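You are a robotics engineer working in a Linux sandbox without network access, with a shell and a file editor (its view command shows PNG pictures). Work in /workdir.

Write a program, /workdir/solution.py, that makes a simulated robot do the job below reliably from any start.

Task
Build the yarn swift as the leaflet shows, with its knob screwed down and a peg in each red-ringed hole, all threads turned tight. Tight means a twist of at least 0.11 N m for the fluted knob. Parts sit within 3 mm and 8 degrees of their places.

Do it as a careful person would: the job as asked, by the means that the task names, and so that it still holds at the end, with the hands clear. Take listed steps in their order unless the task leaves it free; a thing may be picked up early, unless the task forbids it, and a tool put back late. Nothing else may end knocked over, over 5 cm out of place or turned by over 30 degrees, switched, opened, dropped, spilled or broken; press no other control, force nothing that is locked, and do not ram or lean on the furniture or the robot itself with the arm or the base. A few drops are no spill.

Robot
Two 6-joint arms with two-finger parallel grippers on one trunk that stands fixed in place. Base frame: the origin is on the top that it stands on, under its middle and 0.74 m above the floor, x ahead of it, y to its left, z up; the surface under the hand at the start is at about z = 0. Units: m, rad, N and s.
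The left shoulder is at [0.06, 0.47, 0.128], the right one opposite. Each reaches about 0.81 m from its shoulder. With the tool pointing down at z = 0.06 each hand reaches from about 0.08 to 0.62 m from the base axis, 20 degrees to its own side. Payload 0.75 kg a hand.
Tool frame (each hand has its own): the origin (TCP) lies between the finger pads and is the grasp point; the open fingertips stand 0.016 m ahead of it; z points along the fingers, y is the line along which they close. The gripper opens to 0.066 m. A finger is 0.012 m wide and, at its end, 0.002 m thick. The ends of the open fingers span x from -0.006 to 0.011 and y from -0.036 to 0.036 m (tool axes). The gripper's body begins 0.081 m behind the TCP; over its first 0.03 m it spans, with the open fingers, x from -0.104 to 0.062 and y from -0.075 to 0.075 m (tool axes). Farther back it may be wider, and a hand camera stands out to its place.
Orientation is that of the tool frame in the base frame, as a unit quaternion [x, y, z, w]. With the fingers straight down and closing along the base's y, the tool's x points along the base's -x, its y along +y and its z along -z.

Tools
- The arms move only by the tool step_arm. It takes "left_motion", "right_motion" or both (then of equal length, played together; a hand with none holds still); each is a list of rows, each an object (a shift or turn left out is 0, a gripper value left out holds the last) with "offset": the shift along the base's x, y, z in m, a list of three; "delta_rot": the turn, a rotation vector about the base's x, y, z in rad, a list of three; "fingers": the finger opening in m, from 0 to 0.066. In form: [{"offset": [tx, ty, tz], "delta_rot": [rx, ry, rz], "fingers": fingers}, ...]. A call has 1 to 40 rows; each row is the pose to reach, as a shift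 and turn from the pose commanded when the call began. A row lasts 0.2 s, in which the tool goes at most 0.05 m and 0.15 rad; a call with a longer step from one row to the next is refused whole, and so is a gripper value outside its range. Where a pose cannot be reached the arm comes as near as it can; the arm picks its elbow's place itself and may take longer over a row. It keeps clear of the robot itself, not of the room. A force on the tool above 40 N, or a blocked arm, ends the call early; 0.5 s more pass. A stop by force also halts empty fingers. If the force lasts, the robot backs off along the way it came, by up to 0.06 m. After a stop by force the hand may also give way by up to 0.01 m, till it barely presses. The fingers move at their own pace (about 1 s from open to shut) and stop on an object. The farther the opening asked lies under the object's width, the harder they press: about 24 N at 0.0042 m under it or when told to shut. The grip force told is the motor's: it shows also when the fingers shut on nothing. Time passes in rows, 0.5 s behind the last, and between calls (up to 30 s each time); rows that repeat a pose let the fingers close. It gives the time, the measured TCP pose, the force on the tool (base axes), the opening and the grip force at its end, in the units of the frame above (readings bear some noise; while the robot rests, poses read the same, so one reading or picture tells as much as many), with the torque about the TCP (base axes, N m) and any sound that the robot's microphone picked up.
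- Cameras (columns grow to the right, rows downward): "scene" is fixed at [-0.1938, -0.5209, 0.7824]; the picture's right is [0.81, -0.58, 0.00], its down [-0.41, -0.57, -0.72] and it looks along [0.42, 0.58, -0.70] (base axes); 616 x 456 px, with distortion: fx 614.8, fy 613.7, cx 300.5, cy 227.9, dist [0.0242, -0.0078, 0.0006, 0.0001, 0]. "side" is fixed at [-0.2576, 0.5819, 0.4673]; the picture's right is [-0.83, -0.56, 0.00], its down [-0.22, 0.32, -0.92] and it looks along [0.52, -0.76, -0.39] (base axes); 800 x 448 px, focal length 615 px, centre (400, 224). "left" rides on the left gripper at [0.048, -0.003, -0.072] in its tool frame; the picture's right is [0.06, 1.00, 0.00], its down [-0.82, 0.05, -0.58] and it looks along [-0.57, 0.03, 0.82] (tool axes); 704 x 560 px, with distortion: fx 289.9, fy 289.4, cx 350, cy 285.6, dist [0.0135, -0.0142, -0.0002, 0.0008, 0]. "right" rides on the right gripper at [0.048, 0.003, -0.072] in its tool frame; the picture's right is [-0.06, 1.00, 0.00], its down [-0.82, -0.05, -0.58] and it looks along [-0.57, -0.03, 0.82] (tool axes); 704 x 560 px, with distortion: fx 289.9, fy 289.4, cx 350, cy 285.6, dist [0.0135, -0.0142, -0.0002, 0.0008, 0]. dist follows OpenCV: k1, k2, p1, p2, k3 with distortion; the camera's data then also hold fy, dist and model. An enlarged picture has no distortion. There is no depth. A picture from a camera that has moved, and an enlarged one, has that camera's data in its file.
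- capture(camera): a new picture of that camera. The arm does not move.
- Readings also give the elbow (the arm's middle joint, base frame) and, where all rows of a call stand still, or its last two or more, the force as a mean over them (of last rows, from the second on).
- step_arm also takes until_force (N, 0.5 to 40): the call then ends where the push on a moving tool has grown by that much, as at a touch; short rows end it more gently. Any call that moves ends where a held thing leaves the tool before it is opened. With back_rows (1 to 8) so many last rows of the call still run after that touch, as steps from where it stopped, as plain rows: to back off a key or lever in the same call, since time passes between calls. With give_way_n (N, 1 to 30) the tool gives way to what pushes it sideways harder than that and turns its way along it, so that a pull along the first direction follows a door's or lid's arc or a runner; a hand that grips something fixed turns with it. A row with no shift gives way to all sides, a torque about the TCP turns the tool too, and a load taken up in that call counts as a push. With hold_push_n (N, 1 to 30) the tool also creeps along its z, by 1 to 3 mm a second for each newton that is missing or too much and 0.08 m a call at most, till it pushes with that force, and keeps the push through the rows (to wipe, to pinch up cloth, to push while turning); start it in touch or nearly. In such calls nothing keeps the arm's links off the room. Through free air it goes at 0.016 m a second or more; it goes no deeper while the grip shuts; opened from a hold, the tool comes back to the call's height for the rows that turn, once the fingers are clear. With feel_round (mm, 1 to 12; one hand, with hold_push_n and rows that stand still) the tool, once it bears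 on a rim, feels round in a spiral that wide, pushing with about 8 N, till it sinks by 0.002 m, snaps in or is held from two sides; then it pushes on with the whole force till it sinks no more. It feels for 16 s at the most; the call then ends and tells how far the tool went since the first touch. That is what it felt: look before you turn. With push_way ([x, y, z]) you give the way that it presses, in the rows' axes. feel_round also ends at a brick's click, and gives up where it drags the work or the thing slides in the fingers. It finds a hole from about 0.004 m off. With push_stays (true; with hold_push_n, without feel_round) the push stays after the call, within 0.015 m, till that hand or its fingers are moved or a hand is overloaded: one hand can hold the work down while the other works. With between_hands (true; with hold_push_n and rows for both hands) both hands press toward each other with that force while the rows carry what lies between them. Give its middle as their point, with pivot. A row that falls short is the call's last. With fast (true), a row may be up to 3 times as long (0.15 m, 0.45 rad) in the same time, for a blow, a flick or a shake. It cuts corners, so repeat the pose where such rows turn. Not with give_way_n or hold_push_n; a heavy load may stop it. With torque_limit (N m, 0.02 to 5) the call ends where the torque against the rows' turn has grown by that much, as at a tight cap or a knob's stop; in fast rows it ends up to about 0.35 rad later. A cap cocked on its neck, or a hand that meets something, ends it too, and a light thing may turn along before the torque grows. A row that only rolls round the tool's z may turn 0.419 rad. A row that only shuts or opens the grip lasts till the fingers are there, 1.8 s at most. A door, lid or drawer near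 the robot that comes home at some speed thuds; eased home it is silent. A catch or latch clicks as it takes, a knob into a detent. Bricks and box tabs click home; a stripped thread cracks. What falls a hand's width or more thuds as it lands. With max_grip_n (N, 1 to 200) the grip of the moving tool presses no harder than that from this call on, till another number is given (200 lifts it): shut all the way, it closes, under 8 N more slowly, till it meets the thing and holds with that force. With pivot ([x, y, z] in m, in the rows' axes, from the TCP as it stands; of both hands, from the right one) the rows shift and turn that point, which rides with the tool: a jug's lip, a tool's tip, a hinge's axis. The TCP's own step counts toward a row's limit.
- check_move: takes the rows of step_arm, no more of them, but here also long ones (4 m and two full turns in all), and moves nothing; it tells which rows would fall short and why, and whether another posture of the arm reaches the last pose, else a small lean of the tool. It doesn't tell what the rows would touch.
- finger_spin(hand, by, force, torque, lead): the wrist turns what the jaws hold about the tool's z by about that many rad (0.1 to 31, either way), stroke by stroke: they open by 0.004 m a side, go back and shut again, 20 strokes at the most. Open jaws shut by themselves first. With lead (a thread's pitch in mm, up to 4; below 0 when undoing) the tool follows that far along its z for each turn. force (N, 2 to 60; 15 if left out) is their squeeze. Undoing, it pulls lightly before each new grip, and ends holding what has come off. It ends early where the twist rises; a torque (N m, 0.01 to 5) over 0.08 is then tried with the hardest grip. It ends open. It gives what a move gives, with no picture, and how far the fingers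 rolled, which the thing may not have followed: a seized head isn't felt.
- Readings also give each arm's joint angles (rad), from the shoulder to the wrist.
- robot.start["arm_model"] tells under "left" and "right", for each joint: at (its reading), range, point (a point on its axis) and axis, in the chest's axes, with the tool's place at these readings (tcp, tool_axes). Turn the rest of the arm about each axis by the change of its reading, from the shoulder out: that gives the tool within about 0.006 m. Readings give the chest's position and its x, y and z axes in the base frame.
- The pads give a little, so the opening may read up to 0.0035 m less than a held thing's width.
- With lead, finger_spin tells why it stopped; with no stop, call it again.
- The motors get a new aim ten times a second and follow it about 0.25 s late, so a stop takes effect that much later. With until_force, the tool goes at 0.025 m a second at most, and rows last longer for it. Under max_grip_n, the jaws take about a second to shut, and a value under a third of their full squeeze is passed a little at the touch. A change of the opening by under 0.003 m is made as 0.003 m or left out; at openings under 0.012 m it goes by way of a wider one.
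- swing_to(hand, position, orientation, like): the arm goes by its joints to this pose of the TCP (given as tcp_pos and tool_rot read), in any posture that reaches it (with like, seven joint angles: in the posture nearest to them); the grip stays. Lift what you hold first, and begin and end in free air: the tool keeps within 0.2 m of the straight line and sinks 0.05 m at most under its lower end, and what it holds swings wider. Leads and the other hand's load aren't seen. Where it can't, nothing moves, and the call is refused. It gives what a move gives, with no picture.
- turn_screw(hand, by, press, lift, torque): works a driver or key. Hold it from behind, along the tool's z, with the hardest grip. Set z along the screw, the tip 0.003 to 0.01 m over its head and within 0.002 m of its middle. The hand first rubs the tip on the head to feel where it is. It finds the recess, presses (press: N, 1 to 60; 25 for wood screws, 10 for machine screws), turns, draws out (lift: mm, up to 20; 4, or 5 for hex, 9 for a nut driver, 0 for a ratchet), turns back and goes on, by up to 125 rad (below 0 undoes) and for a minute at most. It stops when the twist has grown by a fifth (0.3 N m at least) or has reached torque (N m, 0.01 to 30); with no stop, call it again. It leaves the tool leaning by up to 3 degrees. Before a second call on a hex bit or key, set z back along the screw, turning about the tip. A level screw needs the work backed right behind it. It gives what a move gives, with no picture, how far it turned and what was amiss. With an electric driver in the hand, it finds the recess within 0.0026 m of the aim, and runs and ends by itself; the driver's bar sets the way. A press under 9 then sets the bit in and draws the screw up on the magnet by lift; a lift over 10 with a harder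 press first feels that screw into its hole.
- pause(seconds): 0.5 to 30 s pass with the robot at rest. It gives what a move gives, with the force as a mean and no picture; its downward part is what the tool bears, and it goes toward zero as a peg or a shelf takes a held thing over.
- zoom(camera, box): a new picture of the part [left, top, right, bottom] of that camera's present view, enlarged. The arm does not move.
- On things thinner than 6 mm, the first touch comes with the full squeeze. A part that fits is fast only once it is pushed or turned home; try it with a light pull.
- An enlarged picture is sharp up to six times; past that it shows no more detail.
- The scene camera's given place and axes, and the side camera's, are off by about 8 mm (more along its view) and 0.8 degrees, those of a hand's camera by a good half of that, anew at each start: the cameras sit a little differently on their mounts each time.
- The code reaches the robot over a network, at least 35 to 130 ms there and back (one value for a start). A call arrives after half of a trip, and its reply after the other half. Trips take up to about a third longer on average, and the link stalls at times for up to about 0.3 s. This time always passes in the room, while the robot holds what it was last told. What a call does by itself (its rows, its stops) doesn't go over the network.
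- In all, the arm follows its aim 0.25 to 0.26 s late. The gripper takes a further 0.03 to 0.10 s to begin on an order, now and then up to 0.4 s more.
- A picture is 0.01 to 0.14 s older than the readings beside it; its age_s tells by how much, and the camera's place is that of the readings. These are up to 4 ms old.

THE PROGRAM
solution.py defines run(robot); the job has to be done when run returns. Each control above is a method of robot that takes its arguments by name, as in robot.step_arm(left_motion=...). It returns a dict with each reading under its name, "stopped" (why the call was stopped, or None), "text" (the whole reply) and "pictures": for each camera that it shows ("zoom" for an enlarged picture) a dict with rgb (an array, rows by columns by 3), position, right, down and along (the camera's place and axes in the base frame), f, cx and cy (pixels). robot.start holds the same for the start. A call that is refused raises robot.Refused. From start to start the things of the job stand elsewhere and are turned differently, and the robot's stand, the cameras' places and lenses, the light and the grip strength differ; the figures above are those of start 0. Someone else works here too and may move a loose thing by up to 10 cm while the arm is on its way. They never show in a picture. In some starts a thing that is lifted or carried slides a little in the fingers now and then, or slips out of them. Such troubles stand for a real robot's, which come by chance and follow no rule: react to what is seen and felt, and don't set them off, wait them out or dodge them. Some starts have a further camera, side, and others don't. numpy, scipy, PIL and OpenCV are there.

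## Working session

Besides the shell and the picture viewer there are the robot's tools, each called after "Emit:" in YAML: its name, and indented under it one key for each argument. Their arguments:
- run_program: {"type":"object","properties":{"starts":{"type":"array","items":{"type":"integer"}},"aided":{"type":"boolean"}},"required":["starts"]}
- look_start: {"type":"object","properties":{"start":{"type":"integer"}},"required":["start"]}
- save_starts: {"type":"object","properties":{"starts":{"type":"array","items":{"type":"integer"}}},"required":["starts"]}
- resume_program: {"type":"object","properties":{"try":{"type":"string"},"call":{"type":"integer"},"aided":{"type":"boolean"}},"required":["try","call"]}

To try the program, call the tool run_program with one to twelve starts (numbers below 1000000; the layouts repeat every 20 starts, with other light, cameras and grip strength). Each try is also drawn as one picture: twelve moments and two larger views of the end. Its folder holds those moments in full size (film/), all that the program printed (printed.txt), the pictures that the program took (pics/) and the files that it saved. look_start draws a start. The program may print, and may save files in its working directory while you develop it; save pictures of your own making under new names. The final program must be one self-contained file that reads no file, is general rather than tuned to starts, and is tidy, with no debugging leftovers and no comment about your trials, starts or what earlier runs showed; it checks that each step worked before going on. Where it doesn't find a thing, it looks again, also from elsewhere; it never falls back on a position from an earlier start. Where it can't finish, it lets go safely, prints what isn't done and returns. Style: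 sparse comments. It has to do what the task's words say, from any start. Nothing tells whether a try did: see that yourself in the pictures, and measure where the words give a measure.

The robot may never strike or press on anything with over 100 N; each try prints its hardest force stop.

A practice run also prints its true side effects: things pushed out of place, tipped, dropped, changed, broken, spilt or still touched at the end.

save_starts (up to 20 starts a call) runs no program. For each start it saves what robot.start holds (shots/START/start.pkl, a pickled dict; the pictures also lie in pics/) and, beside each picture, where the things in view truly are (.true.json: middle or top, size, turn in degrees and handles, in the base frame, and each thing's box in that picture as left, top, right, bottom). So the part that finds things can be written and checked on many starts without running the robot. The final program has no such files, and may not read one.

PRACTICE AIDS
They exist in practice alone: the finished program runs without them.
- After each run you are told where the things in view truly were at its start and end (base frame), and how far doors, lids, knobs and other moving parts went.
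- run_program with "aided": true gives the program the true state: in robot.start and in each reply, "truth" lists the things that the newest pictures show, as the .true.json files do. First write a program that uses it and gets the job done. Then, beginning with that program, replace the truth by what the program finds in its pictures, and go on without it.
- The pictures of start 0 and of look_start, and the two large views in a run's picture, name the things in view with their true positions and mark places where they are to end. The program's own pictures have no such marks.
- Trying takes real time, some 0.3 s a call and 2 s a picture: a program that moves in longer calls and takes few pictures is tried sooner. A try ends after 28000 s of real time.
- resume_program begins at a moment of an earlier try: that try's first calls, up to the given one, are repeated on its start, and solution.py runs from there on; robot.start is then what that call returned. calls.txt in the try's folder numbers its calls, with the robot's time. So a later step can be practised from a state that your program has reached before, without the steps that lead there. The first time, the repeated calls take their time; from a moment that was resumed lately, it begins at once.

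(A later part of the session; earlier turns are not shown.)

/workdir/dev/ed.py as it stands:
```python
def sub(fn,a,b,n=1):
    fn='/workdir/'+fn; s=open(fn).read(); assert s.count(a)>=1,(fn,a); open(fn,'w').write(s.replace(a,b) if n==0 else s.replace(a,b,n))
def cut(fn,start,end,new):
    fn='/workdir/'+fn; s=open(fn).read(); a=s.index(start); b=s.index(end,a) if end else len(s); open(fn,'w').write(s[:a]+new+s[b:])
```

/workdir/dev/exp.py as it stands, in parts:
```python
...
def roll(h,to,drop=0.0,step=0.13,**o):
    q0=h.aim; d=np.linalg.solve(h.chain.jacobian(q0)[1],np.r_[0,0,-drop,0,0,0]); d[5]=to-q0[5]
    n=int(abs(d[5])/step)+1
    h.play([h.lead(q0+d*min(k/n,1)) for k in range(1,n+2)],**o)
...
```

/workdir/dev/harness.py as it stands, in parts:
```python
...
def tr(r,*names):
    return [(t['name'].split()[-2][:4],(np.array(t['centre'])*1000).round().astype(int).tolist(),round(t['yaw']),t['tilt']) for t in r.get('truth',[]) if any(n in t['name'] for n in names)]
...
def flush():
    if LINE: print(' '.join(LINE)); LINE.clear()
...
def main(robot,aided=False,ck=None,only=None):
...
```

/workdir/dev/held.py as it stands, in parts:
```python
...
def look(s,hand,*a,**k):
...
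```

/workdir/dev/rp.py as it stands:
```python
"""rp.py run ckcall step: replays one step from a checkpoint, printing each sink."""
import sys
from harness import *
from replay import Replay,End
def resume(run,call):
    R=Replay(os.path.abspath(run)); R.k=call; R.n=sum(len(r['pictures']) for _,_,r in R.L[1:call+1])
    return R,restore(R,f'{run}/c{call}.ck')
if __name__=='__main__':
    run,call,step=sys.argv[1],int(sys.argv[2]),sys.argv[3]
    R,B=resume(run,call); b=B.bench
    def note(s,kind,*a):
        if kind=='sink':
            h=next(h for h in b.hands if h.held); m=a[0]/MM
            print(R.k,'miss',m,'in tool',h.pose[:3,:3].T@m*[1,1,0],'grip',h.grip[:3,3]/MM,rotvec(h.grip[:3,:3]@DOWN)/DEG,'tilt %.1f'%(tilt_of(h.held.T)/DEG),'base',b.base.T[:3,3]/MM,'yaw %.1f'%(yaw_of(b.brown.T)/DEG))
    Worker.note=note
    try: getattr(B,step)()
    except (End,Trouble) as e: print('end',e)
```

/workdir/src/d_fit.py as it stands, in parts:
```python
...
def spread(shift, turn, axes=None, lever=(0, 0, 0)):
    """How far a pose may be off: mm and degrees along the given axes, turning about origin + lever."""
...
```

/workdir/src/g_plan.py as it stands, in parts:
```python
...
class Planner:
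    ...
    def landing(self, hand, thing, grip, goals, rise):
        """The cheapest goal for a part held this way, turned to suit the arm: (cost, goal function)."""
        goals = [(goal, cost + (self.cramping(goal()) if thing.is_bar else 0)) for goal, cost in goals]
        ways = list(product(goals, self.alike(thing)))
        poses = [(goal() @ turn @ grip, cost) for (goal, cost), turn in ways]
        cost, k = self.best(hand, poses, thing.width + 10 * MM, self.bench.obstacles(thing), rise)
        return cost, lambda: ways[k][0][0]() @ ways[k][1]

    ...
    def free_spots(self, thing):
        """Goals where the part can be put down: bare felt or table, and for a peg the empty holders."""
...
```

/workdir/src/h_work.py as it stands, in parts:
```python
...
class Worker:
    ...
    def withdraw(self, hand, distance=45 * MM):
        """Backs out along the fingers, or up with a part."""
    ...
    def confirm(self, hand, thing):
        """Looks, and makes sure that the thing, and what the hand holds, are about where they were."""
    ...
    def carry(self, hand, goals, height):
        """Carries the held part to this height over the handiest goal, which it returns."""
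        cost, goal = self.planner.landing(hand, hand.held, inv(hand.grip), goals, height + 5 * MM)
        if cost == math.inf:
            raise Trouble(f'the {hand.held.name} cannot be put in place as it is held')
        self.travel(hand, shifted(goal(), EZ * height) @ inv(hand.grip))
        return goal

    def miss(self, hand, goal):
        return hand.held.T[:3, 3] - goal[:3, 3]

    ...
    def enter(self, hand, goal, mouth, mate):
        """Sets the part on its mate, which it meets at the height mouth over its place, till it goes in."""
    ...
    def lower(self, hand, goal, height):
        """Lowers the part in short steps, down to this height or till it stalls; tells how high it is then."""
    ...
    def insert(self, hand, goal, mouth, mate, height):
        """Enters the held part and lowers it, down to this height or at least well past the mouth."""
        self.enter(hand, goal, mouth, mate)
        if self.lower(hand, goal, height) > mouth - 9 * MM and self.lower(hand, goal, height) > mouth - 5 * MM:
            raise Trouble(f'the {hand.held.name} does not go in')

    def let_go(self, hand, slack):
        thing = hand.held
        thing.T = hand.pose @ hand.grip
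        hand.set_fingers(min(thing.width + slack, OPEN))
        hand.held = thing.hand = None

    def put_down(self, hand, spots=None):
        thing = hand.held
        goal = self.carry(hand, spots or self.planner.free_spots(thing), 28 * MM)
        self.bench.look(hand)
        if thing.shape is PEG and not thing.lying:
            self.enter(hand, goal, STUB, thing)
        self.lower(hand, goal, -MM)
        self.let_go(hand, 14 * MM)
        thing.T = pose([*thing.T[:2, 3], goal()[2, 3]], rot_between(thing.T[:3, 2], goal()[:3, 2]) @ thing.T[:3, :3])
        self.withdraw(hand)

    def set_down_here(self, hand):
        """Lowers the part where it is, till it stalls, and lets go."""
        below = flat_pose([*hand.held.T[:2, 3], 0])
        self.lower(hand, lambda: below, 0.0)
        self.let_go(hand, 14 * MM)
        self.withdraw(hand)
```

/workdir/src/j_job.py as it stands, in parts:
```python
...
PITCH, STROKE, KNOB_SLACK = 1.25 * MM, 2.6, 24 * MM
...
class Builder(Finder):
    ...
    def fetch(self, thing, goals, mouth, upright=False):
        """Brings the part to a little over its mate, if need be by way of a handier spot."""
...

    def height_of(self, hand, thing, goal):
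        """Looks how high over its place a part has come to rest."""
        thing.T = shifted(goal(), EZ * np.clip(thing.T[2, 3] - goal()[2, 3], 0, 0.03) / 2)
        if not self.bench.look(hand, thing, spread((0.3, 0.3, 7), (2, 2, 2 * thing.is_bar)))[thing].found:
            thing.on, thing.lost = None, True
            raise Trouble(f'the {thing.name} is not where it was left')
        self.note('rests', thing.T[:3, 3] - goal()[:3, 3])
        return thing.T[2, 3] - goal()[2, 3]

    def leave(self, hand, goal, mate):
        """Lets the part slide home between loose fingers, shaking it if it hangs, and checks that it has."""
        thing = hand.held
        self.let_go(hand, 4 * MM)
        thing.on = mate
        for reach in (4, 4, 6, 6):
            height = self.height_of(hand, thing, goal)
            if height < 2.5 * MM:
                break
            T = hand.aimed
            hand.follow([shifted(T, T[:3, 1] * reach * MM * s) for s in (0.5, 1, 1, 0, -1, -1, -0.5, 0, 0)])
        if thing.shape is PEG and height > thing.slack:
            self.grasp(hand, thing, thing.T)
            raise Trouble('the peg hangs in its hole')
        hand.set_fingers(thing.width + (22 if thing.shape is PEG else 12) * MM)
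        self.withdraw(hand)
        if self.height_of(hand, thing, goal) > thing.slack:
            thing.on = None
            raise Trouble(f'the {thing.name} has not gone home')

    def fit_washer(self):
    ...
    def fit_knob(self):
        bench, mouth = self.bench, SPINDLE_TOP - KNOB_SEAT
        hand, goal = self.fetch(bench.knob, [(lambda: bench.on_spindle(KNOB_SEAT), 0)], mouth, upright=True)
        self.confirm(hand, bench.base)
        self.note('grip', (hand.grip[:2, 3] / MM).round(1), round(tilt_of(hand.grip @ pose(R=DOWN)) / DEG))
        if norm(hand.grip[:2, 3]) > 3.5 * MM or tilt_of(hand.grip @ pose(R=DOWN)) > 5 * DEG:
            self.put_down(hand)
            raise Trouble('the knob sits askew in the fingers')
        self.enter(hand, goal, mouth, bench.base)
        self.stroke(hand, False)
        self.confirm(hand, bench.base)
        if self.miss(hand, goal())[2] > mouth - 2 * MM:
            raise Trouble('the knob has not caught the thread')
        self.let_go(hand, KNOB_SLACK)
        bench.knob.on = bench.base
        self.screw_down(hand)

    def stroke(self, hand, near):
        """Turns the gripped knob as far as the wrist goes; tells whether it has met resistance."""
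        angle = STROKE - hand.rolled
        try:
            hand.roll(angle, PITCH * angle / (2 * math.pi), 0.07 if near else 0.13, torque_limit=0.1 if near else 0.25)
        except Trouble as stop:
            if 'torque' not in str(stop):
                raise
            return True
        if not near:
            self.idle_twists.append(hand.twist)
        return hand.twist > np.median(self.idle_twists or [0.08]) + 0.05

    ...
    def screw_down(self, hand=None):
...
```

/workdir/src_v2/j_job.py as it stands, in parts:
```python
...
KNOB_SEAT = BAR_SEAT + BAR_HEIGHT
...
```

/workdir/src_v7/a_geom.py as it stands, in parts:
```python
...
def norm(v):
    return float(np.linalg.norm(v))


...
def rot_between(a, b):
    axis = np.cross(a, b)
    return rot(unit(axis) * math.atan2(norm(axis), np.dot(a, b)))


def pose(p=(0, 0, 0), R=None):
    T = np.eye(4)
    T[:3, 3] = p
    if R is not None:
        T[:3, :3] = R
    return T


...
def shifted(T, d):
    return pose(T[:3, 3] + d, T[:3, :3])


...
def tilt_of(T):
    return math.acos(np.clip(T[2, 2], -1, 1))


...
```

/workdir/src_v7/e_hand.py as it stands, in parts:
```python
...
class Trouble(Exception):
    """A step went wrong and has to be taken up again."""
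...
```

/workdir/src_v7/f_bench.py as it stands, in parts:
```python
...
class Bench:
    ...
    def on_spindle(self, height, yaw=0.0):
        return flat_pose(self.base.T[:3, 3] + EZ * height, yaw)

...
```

View /tmp/m.png

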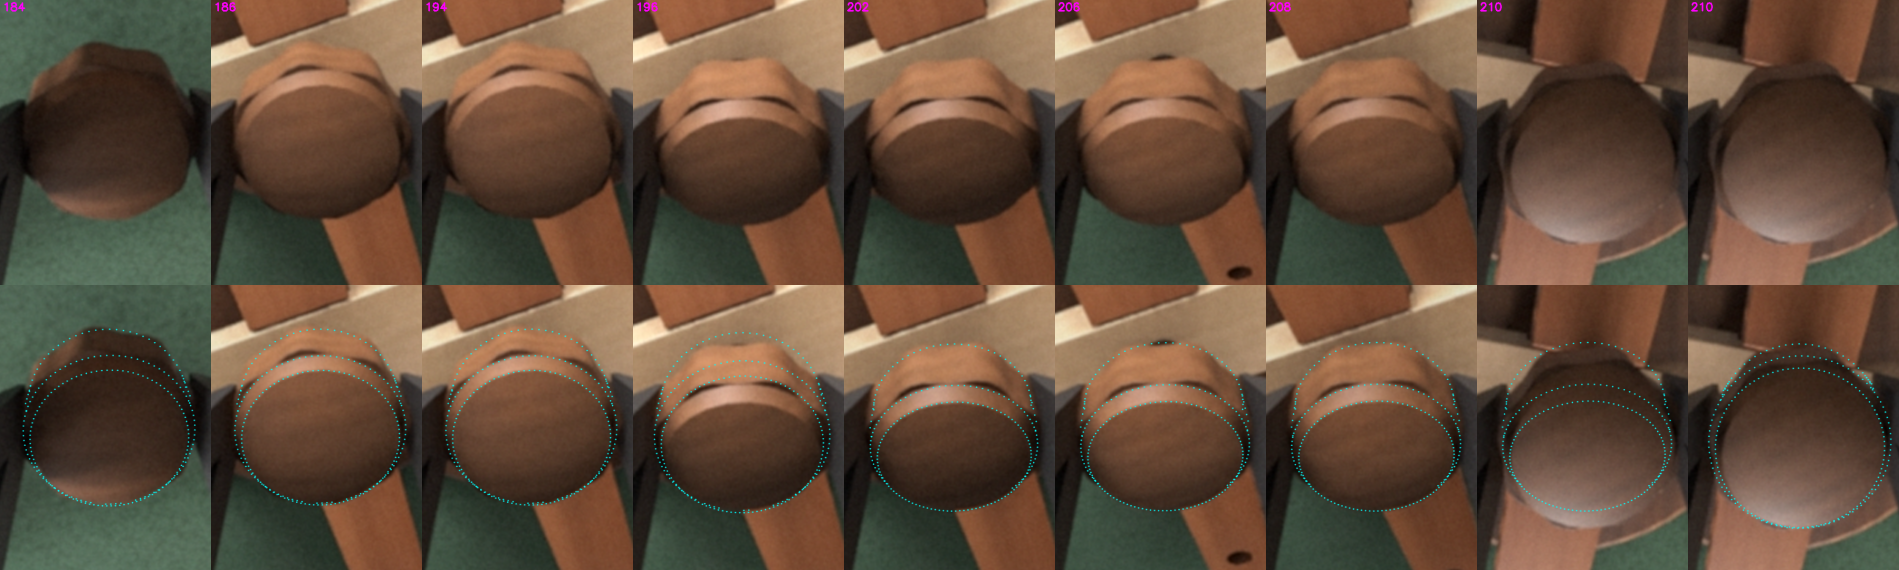

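```bash
cd /workdir; cat dev/exp.py | head -40; ls runs/042_start216/*.ck; cat > solution.py <<'EOF'
import sys; sys.path[:0]=['/workdir/src','/workdir/dev']
from harness import *
def only(B):
    b=B.bench; mouth=SPINDLE_TOP-KNOB_SEAT
    hand,goal=B.fetch(b.knob,[(lambda:b.on_spindle(KNOB_SEAT),0)],mouth,upright=True)
    B.confirm(hand,b.base)
    def say(w):
        r=B.robot.capture(camera='scene'); flush(); print(w,tr(r,'knob','base'),'rolled %.2f'%hand.rolled)
    B.enter(hand,goal,mouth,b.base); say('entered')
    hand.go(shifted(hand.aimed,EZ*10*MM),3*MM); say('lifted')
    B.enter(hand,goal,mouth,b.base); say('entered')
    start=hand.rolled
    B.stroke(hand,False); say('stroke')
    a=start-hand.rolled
    hand.roll(a,PITCH*a/2/math.pi); say('back')
    hand.go(shifted(hand.aimed,EZ*10*MM),3*MM); say('lifted')
    B.enter(hand,goal,mouth,b.base); say('entered')
    B.let_go(hand,KNOB_SLACK); say('let go')
    b.knob.on=b.base
    B.screw_down(hand); say('tight')
def run(robot): main(robot,ck='/workdir/runs/042_start216/c121.ck',only=only)
EOF
```

```text
from harness import *
def plan_take(B,t,goals,rises,**k):
    b=B.bench
    cost,h,grip,start,end=B.planner.transfer(t,goals,rises,**k)
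    print('==',t.name,'cost %.1f'%cost,h.name,'tilt %.0f'%(tilt_of(grip@pose(R=DOWN))/DEG),grip[:3,3]/MM,'yaw %.0f %.0f'%(yaw_of(start)/DEG,yaw_of(end)/DEG))
    for o in b.hands:
        if o is not h and norm(o.reading[:3,3]-B.parked(o)[:3,3])>0.03: B.park(o)
    B.take(h,t,grip,start)
    rel=end[:3,3]-b.base.T[:3,3]
    return h,lambda: pose(b.base.T[:3,3]+rel,end[:3,:3])
def begin(robot):
    b=Bench(robot); truth_world(b,robot.start['truth']); B=Builder(b)
    for h in b.hands: h.swing(B.parked(h))
    for h in b.hands: B.calibrate(h); B.park(h)
    return b,B,lambda z,yaw=0: flat_pose(b.base.T[:3,3]+EZ*z,yaw)
def spiral(h,T,radius,turns=2,deeper=0.002,n=8):
    s=np.arange(1,turns*n+1)/(turns*n)
    return [shifted(T,radius*min(1,0.25+1.1*a)*heading(2*math.pi*turns*a)-EZ*deeper*a) for a in s]+[shifted(T,-EZ*deeper)]
class P(pickle.Pickler):
    def persistent_id(s,o):
        if isinstance(o,Log): return 'robot'
        if isinstance(o,Shape):
            for n,v in vars(J).items():
                if v is o: return n
def checkpoint(B,name):
    B.bench.fit=None
    with open(name+'.ck','wb') as f: P(f).dump(B)
    print('checkpoint',name,'after call',len(B.robot.L)-1)
def restore(robot,fn):
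    class U(pickle.Unpickler):
        def persistent_load(s,n): return robot if n=='robot' else getattr(J,n)
    B=U(open(fn,'rb')).load(); b=B.bench
    return b,B,lambda z,yaw=0: flat_pose(b.base.T[:3,3]+EZ*z,yaw)
def put(B,t,goals,rises,mouth,stops=(0.001,)):
    b=B.bench; h,goal=plan_take(B,t,goals,rises)
    B.travel(h,shifted(goal(),EZ*(mouth+0.012))@inv(h.grip)); b.look(h)
    B.enter(h,goal,mouth)
    for z in stops: B.sink(h,goal,z)
    B.release(h); t.fitted=True
    t.T=pose(goal()[:3,3],t.T[:3,:3]); h.go(shifted(h.aimed,EZ*0.05)); b.look(h,t,loose=spread((.3,.3,8),(2,2,4*t.is_bar))); print('rests',gap(t.T,goal())[:3]/MM,gap(t.T,goal())[3:]/DEG)
runs/042_start216/c121.ck
runs/042_start216/c14.ck
runs/042_start216/c215.ck
runs/042_start216/c245.ck
runs/042_start216/c276.ck
runs/042_start216/c303.ck
runs/042_start216/c64.ck
runs/042_start216/c91.ck
```

Emit:
resume_program:
  try: "042_start216"
  call: 121
  aided: true

```text
start 216: the program crashed; ended at 347 s after 60 calls; force stops 0; side effects: sw knob is still touched; picture: runs/043_start216/film.png
truly, at the start (base frame, m): swift base middle [0.361, -0.042, 0.044], turned -74.0 degrees; thick bearing washer middle [0.285, 0.082, 0.013], turned -122.0 degrees; brown swift arm middle [0.133, -0.104, 0.016], turned -73.0 degrees; pale swift arm middle [0.4, 0.269, 0.017], turned 91.0 degrees; skein peg middle [0.344, -0.178, 0.063], turned -89.0 degrees; skein peg middle [0.336, 0.282, 0.063], turned -89.0 degrees; skein peg middle [0.254, -0.179, 0.063], turned -89.0 degrees; skein peg middle [0.246, 0.281, 0.063], turned -89.0 degrees; fluted knob middle [0.421, -0.168, 0.02], turned -57.0 degrees; green felt board middle [0.305, 0.052, 0.013], turned -89.0 degrees;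 swift leaflet middle [0.58, 0.05, 0.133], turned -90.0 degrees; forked rest middle [0.515, -0.484, -0.134], turned -90.0 degrees; wing nut middle [0.386, -0.481, -0.147], turned -90.0 degrees; wing nut middle [0.444, -0.481, -0.147], turned -90.0 degrees; wing nut middle [0.328, -0.481, -0.147], turned -90.0 degrees
truly, at the end (base frame, m): swift base middle [0.346, -0.025, 0.044], turned -62.0 degrees; brown swift arm middle [0.346, -0.025, 0.059], turned -130.0 degrees; pale swift arm middle [0.347, -0.025, 0.059], turned -40.0 degrees; skein peg middle [0.344, -0.177, 0.063], turned -89.0 degrees; skein peg middle [0.336, 0.283, 0.063], turned -89.0 degrees; skein peg middle [0.254, -0.179, 0.063], turned -89.0 degrees; skein peg middle [0.246, 0.281, 0.063], turned -89.0 degrees; fluted knob middle [0.346, -0.025, 0.086], turned -66.0 degrees; green felt board middle [0.305, 0.052, 0.013], turned -89.0 degrees; swift leaflet middle [0.58, 0.05, 0.133], turned -90.0 degrees; blue felt board middle [0.4, -0.216, -0.151], turned -90.0 degrees; green packing board middle [0.4, 0.05, -0.281], turned -90.0 degrees
knob r c6 t0 @0: 11 10
entered [('swif', [347, -24, 44], -67, 0), ('flut', [347, -24, 86], -66, 0)] rolled 0.22
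lifted [('swif', [347, -24, 44], -67, 0), ('flut', [348, -24, 95], -66, 0)] rolled 0.22
9
entered [('swif', [347, -24, 44], -67, 0), ('flut', [347, -24, 86], -66, 0)] rolled 0.23
stroke [('swif', [347, -24, 44], -67, 0), ('flut', [347, -24, 86], 157, 0)] rolled 2.60
back [('swif', [347, -24, 44], -67, 0), ('flut', [347, -24, 86], -68, 0)] rolled 0.23
lifted [('swif', [345, -28, 47], -67, 1), ('flut', [345, -27, 89], -67, 1)] rolled 0.23
Traceback (most recent call last):
  File "solution.py", line 21, in run
    def run(robot): main(robot,ck='/workdir/runs/042_start216/c121.ck',only=only)
                    ~~~~^^^^^^^^^^^^^^^^^^^^^^^^^^^^^^^^^^^^^^^^^^^^^^^^^^^^^^^^^
  File "/workdir/dev/harness.py", line 113, in main
    if only: only(B)
             ~~~~^^^
  File "solution.py", line 17, in only
    B.enter(hand,goal,mouth,b.base); say('entered')
    ~~~~~~~^^^^^^^^^^^^^^^^^^^^^^^^
  File "/workdir/src/h_work.py", line 158, in enter
    self.hover(hand, lambda: shifted(goal(), aside + EZ * (mouth + 3 * MM)), mate)
    ~~~~~~~~~~^^^^^^^^^^^^^^^^^^^^^^^^^^^^^^^^^^^^^^^^^^^^^^^^^^^^^^^^^^^^^^^^^^^^
  File "/workdir/src/h_work.py", line 138, in hover
    self.settle(hand, T, hand.grip[:3, 3], 0.55 * MM)
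    ~~~~~~~~~~~^^^^^^^^^^^^^^^^^^^^^^^^^^^^^^^^^^^^^^
  File "/workdir/src/h_work.py", line 85, in settle
    raise Trouble('the hand does not come to rest in place')
e_hand.Trouble: the hand does not come to rest in place
```

```bash
cd /workdir; cat > solution.py <<'EOF'
import sys; sys.path[:0]=['/workdir/src','/workdir/dev']
from harness import *
def only(B):
    b=B.bench; mouth=SPINDLE_TOP-KNOB_SEAT
    hand,goal=B.fetch(b.knob,[(lambda:b.on_spindle(KNOB_SEAT),0)],mouth,upright=True)
    B.confirm(hand,b.base)
    def say(w):
        r=B.robot.capture(camera='scene'); flush(); print(w,tr(r,'knob','base'),'rolled %.2f'%hand.rolled)
    B.enter(hand,goal,mouth,b.base); say('entered')
    B.stroke(hand,False); say('stroke')
    hand.roll(-STROKE-hand.rolled,-3*MM); say('back')
    hand.go(shifted(hand.aimed,EZ*10*MM),3*MM); say('lifted')
    B.confirm(hand,b.base)
    goal=B.carry(hand,[(lambda:b.on_spindle(KNOB_SEAT),0)],mouth+12*MM)
    B.enter(hand,goal,mouth,b.base); say('entered')
    B.let_go(hand,KNOB_SLACK); say('let go')
    b.knob.on=b.base
    B.screw_down(hand); say('tight')
def run(robot): main(robot,ck='/workdir/runs/042_start216/c121.ck',only=only)
EOF
```

```text
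(no output)
```

Emit:
resume_program:
  try: "042_start216"
  call: 121
  aided: true

```text
start 216: the program ran to its end; ended at 575 s after 136 calls; force stops 0; side effects: none; picture: runs/044_start216/film.png
truly, at the start (base frame, m): swift base middle [0.361, -0.042, 0.044], turned -74.0 degrees; thick bearing washer middle [0.285, 0.082, 0.013], turned -122.0 degrees; brown swift arm middle [0.133, -0.104, 0.016], turned -73.0 degrees; pale swift arm middle [0.4, 0.269, 0.017], turned 91.0 degrees; skein peg middle [0.344, -0.178, 0.063], turned -89.0 degrees; skein peg middle [0.336, 0.282, 0.063], turned -89.0 degrees; skein peg middle [0.254, -0.179, 0.063], turned -89.0 degrees; skein peg middle [0.246, 0.281, 0.063], turned -89.0 degrees; fluted knob middle [0.421, -0.168, 0.02], turned -57.0 degrees; green felt board middle [0.305, 0.052, 0.013], turned -89.0 degrees; swift leaflet middle [0.58, 0.05, 0.133], turned -90.0 degrees; forked rest middle [0.515, -0.484, -0.134], turned -90.0 degrees; wing nut middle [0.386, -0.481, -0.147], turned -90.0 degrees; wing nut middle [0.444, -0.481, -0.147], turned -90.0 degrees; wing nut middle [0.328, -0.481, -0.147], turned -90.0 degrees
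truly, at the end (base frame, m): swift base middle [0.347, -0.024, 0.044], turned -67.0 degrees; brown swift arm middle [0.347, -0.024, 0.059], turned -135.0 degrees; pale swift arm middle [0.347, -0.024, 0.059], turned -45.0 degrees; skein peg middle [0.344, -0.178, 0.063], turned -89.0 degrees; skein peg middle [0.336, 0.282, 0.063], turned -89.0 degrees; skein peg middle [0.254, -0.179, 0.063], turned -89.0 degrees; skein peg middle [0.246, 0.281, 0.063], turned -89.0 degrees; fluted knob middle [0.347, -0.024, 0.079], turned -83.0 degrees; green felt board middle [0.305, 0.052, 0.013], turned -89.0 degrees; swift leaflet middle [0.58, 0.05, 0.133], turned -90.0 degrees; blue felt board middle [0.4, -0.216, -0.151], turned -90.0 degrees; green packing board middle [0.4, 0.05, -0.281], turned -90.0 degrees
knob r c6 t0 @0: 9
entered [('swif', [347, -24, 44], -67, 0), ('flut', [347, -24, 86], -38, 0)] rolled -0.31
stroke [('swif', [347, -24, 44], -67, 0), ('flut', [347, -24, 86], 156, 0)] rolled 2.60
back [('swif', [347, -24, 44], -67, 0), ('flut', [347, -24, 88], 94, 1)] rolled -2.60
lifted [('swif', [347, -24, 44], -67, 0), ('flut', [348, -23, 97], 94, 1)] rolled -2.60
10 9
entered [('swif', [347, -24, 44], -67, 0), ('flut', [347, -24, 86], -82, 0)] rolled 0.47
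let go [('swif', [347, -24, 44], -67, 0), ('flut', [347, -24, 86], -82, 0)] rolled 0.47
k8.6 k7.8 k7.2 k6.2 k5.1 k3.6 k2.6 k1.8 ~16 ~16 ~18 ~17 ~19 ~18 ~28
tight [('swif', [347, -24, 44], -67, 0), ('flut', [347, -24, 79], -83, 0)] rolled -0.78
left: 4 calls 137
```

```bash
cd /workdir; cat > /tmp/e4.py <<'EOF'
import sys; sys.path.insert(0,'/workdir/dev')
from ed import *
cut('src/j_job.py',"        if norm(hand.grip[:2, 3]) > 3.5 * MM","    def stroke(",'''        if self.askew(hand):
            self.put_down(hand)
            raise Trouble('the knob sits askew in the fingers')
        self.enter(hand, goal, mouth, bench.base)
        if not self.askew(hand):
            self.catch_thread(hand, goal, mouth)
        self.let_go(hand, KNOB_SLACK)
        bench.knob.on = bench.base
        self.screw_down(hand)

    @staticmethod
    def askew(hand):
        return norm(hand.grip[:2, 3]) > 3.5 * MM or tilt_of(hand.grip @ pose(R=DOWN)) > 5 * DEG

    def catch_thread(self, hand, goal, mouth):
        """Gives the knob its first turn. In doubt it is turned well back, so that it lifts off without the swift."""
        try:
            self.stroke(hand, False)
            self.confirm(hand, self.bench.base)
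            if self.miss(hand, goal())[2] > mouth - 1.5 * MM:
                raise Trouble('the knob has not caught the thread')
        except Trouble:
            hand.roll(-STROKE - hand.rolled, -3 * MM)
            raise

''')
cut('src/h_work.py',"    def put_down(","    def set_down_here",'''    def put_down(self, hand, spots=None):
        """If the fingers reach below the part, it falls the last bit."""
        thing, spots = hand.held, spots or self.planner.free_spots(hand.held)
        for fall in np.array([0, 4, 10]) * MM:
            goals = [(lambda spot=spot: shifted(spot(), EZ * fall), cost) for spot, cost in spots]
            if self.planner.landing(hand, thing, inv(hand.grip), goals, 33 * MM)[0] < math.inf:
                break
        goal = self.carry(hand, goals, 28 * MM)
        self.bench.look(hand)
        if thing.shape is PEG and not thing.lying:
            self.enter(hand, goal, STUB, thing)
        self.lower(hand, goal, -MM)
        self.let_go(hand, 14 * MM)
        level = rot_between(thing.T[:3, 2], goal()[:3, 2]) @ thing.T[:3, :3]
        thing.T = pose([*thing.T[:2, 3], goal()[2, 3] - fall], level)
        self.withdraw(hand)

''')
EOF
python /tmp/e4.py; cp dev/stub.py solution.py; cd runs/042_start202; sed -n '13,23p' looks.txt; grep -n "was" ../040_start162/looks.txt | sed -n '8,20p'; head -3 ../040_start162/printed.txt; python /workdir/mont.py /tmp/m.png 3 0.8 look01[5-9].jpg look020.jpg
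```

```text
look13 @45 l d=1.3mm 0.3deg boa:0.91/118 *bas:0.94/215 bro:0.97/141 pal:0.98/88 ^was:0.96/75 kno:0.62/37
look14 @47 l d=0.4mm 0.2deg boa:0.93/111 *bas:0.94/221 bro:0.95/143 pal:0.96/84 ^was:0.98/78 kno:0.63/35
look15 @49 l d=0.1mm 0.1deg boa:0.93/102 bas:0.93/227 bro:0.94/144 pal:0.96/77 ^was:0.95/80 kno:0.60/35
look16 @51 l d=0.3mm 0.1deg boa:0.96/95 bas:0.95/234 bro:0.98/143 pal:1.00/71 ^was:0.88/81 kno:0.65/31
look17 @53 l d=0.3mm 0.0deg boa:0.94/75 bas:0.93/248 bro:0.96/149 pal:1.00/67 ^was:0.82/80 kno:0.66/29
look18 @55 l d=0.1mm 0.1deg boa:0.94/63 bas:0.91/245 bro:0.97/148 pal:1.00/71 ^was:0.77/79 kno:0.61/33
look19 @57 l d=0.3mm 0.1deg boa:0.97/42 bas:0.91/375 bro:0.96/152 pal:1.00/56 *was:0.95/58
look20 @60 l d=0.8mm 0.1deg boa:0.87/161 bas:0.90/329 bro:0.79/136 pal:0.92/110 *was:0.90/39 peg:0.83/18
look21 @67 r d=0.5mm 0.2deg boa:0.93/180 bas:0.84/303 bro:0.75/149 pal:0.87/130 *was:0.51/64 peg:0.82/56
look22 @69 r d=0.3mm 0.2deg boa:0.90/195 bas:0.88/332 bro:0.80/145 pal:0.81/130 *was:0.48/77 peg:0.79/56
look23 @73 r d=0.3mm 0.1deg boa:0.88/132 bas:0.82/288 bro:0.83/158 pal:0.78/77 *^was:0.82/77 peg:0.82/56
10:look10 @32 l d=0.3mm 0.0deg boa:1.00/25 bas:0.91/260 bro:0.69/123 ^was:0.88/86 kno:0.73/73
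11:look11 @34 l d=0.4mm 0.3deg boa:1.00/18 bas:0.91/295 bro:0.72/124 ^was:0.81/86 kno:0.67/75
12:look12 @36 l d=0.8mm 0.0deg boa:1.00/19 bas:0.91/341 bro:0.69/135 ^was:0.73/96 kno:0.72/78
13:look13 @38 l d=0.5mm 0.1deg boa:1.00/19 bas:0.90/366 bro:0.68/136 ^was:0.73/96 kno:0.59/81
14:look14 @40 l d=0.7mm 0.1deg boa:1.00/19 bas:0.85/401 bro:0.71/136 ^was:0.85/96 kno:0.66/78
15:look15 @42 l d=0.1mm 0.1deg boa:1.00/24 bas:0.87/421 bro:0.67/143 *was:1.00/80 kno:0.61/75
16:look16 @45 l d=0.3mm 0.2deg boa:1.00/35 bas:0.86/333 bro:0.73/139 *was:0.71/42 kno:0.67/69
17:look17 @53 r d=0.7mm 0.2deg boa:0.97/188 bas:0.88/308 bro:0.90/164 pal:0.92/156 *was:0.50/69 peg:0.83/56
18:look18 @55 r d=0.6mm 0.2deg boa:0.95/192 bas:0.91/334 bro:0.83/150 pal:0.93/149 *was:0.56/84 peg:0.87/56
19:look19 @60 r d=0.1mm 0.1deg boa:0.92/136 bas:0.89/302 bro:0.88/156 pal:0.90/93 *^was:0.84/92 peg:0.84/56
20:look20 @62 r d=0.3mm 0.3deg boa:1.00/52 *bas:0.88/272 bro:0.91/132 pal:0.94/191 ^was:0.97/90 kno:0.70/75
21:look21 @66 r d=0.4mm 0.1deg boa:0.98/49 *bas:0.91/264 bro:0.97/113 pal:0.93/181 ^was:0.97/90 kno:0.73/78
22:look22 @68 r d=0.3mm 0.1deg boa:0.96/50 bas:0.90/261 bro:0.99/93 pal:0.96/179 ^was:0.90/91 kno:0.73/79
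{pal F0.52 [473, 2, 15]}
washer l c6 t20 @15: 32 23 11 6 1 r-0 r5 ![the washer has not gone home L16]
washer r c5 t10 @48: <slid [-1, 0, 5] [0, 1, 0] L19> 34 31 20 8 3 0 r-0 r-0
```

View /tmp/m.png

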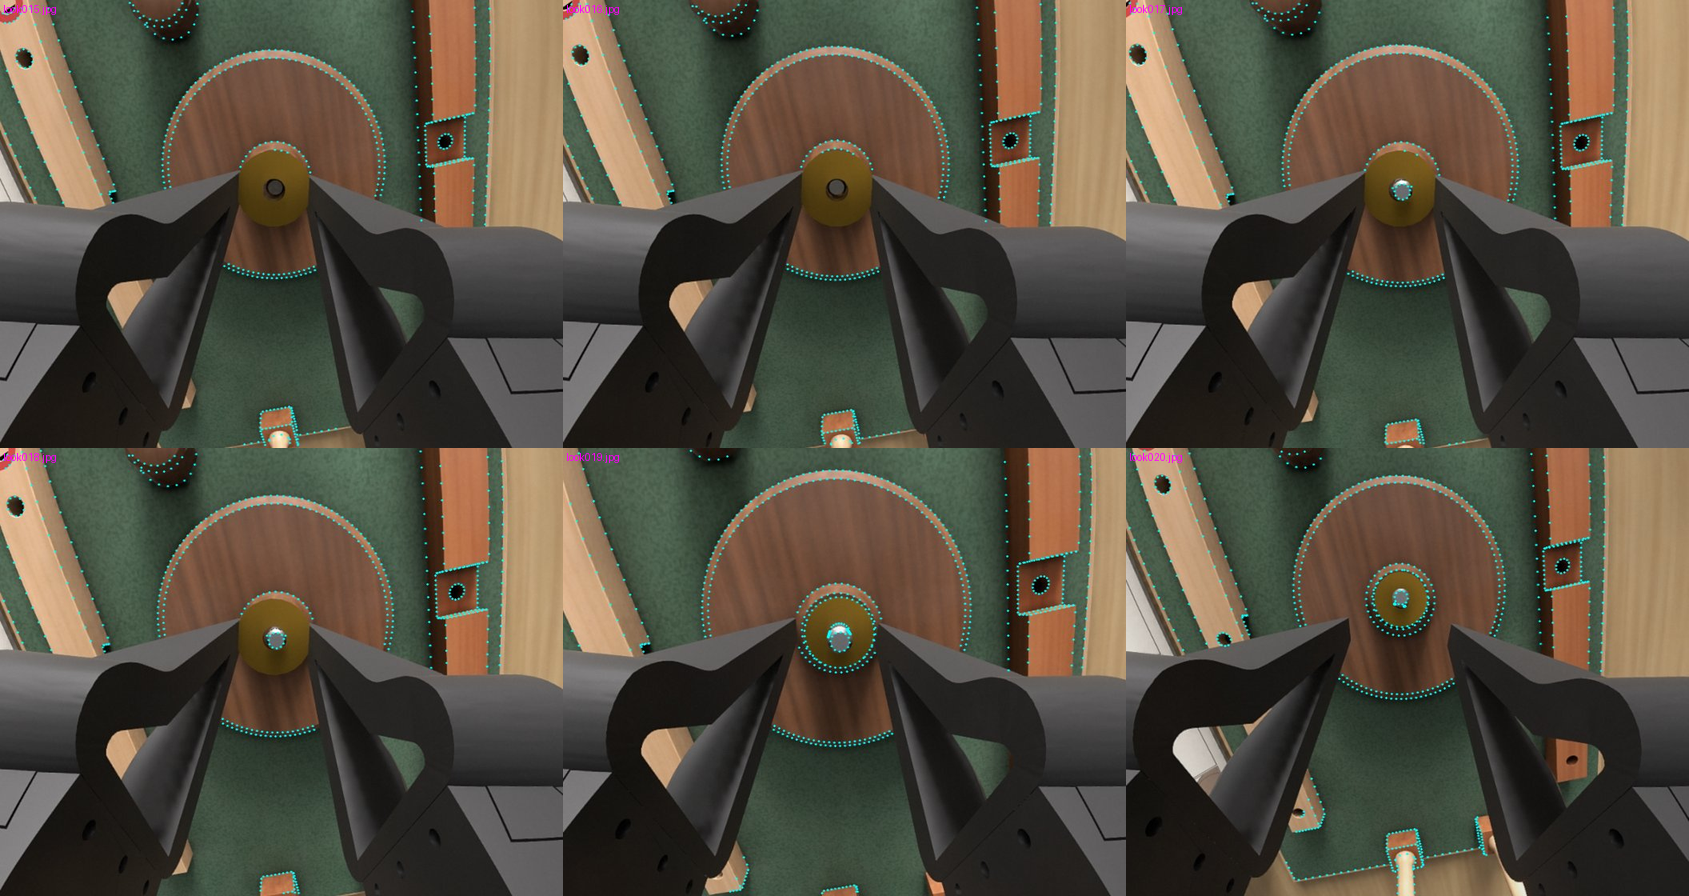

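```bash
cd /workdir; cat > /tmp/e5.py <<'EOF'
import sys; sys.path.insert(0,'/workdir/dev')
from ed import *
sub('src/j_job.py','''    def height_of(self, hand, thing, goal):
        """Looks how high over its place a part has come to rest."""''','''    def height_of(self, hand, thing, goal, doubt=7):
        """Looks how high over its place a part has come to rest, which is unsure by doubt (mm)."""''')
sub('src/j_job.py',"spread((0.3, 0.3, 7), (2, 2, 2 * thing.is_bar))","spread((0.3, 0.3, doubt), (2, 2, 2 * thing.is_bar))")
sub('src/j_job.py',"if self.height_of(hand, thing, goal) > thing.slack:","if self.height_of(hand, thing, goal, 0.8 if height < 2.5 * MM else 7) > thing.slack:")
EOF
python /tmp/e5.py; cd dev; cat > /tmp/t.py <<'EOF'
import sys; sys.path.insert(0,'/workdir/dev')
from rp import *
for run,call in (('../runs/042_start202',32),('../runs/040_start162',15)):
    R,B=resume(run,call); Worker.note=note
    try: B.fit_washer()
    except (End,Trouble) as e: print('end',e)
    flush()
EOF
python /tmp/t.py
```

```text
washer l c6 t20 @224: 34 31 25 25 r-0 r-0
washer l c6 t20 @388: 32 23 11 6 1 r-0 r-0
```

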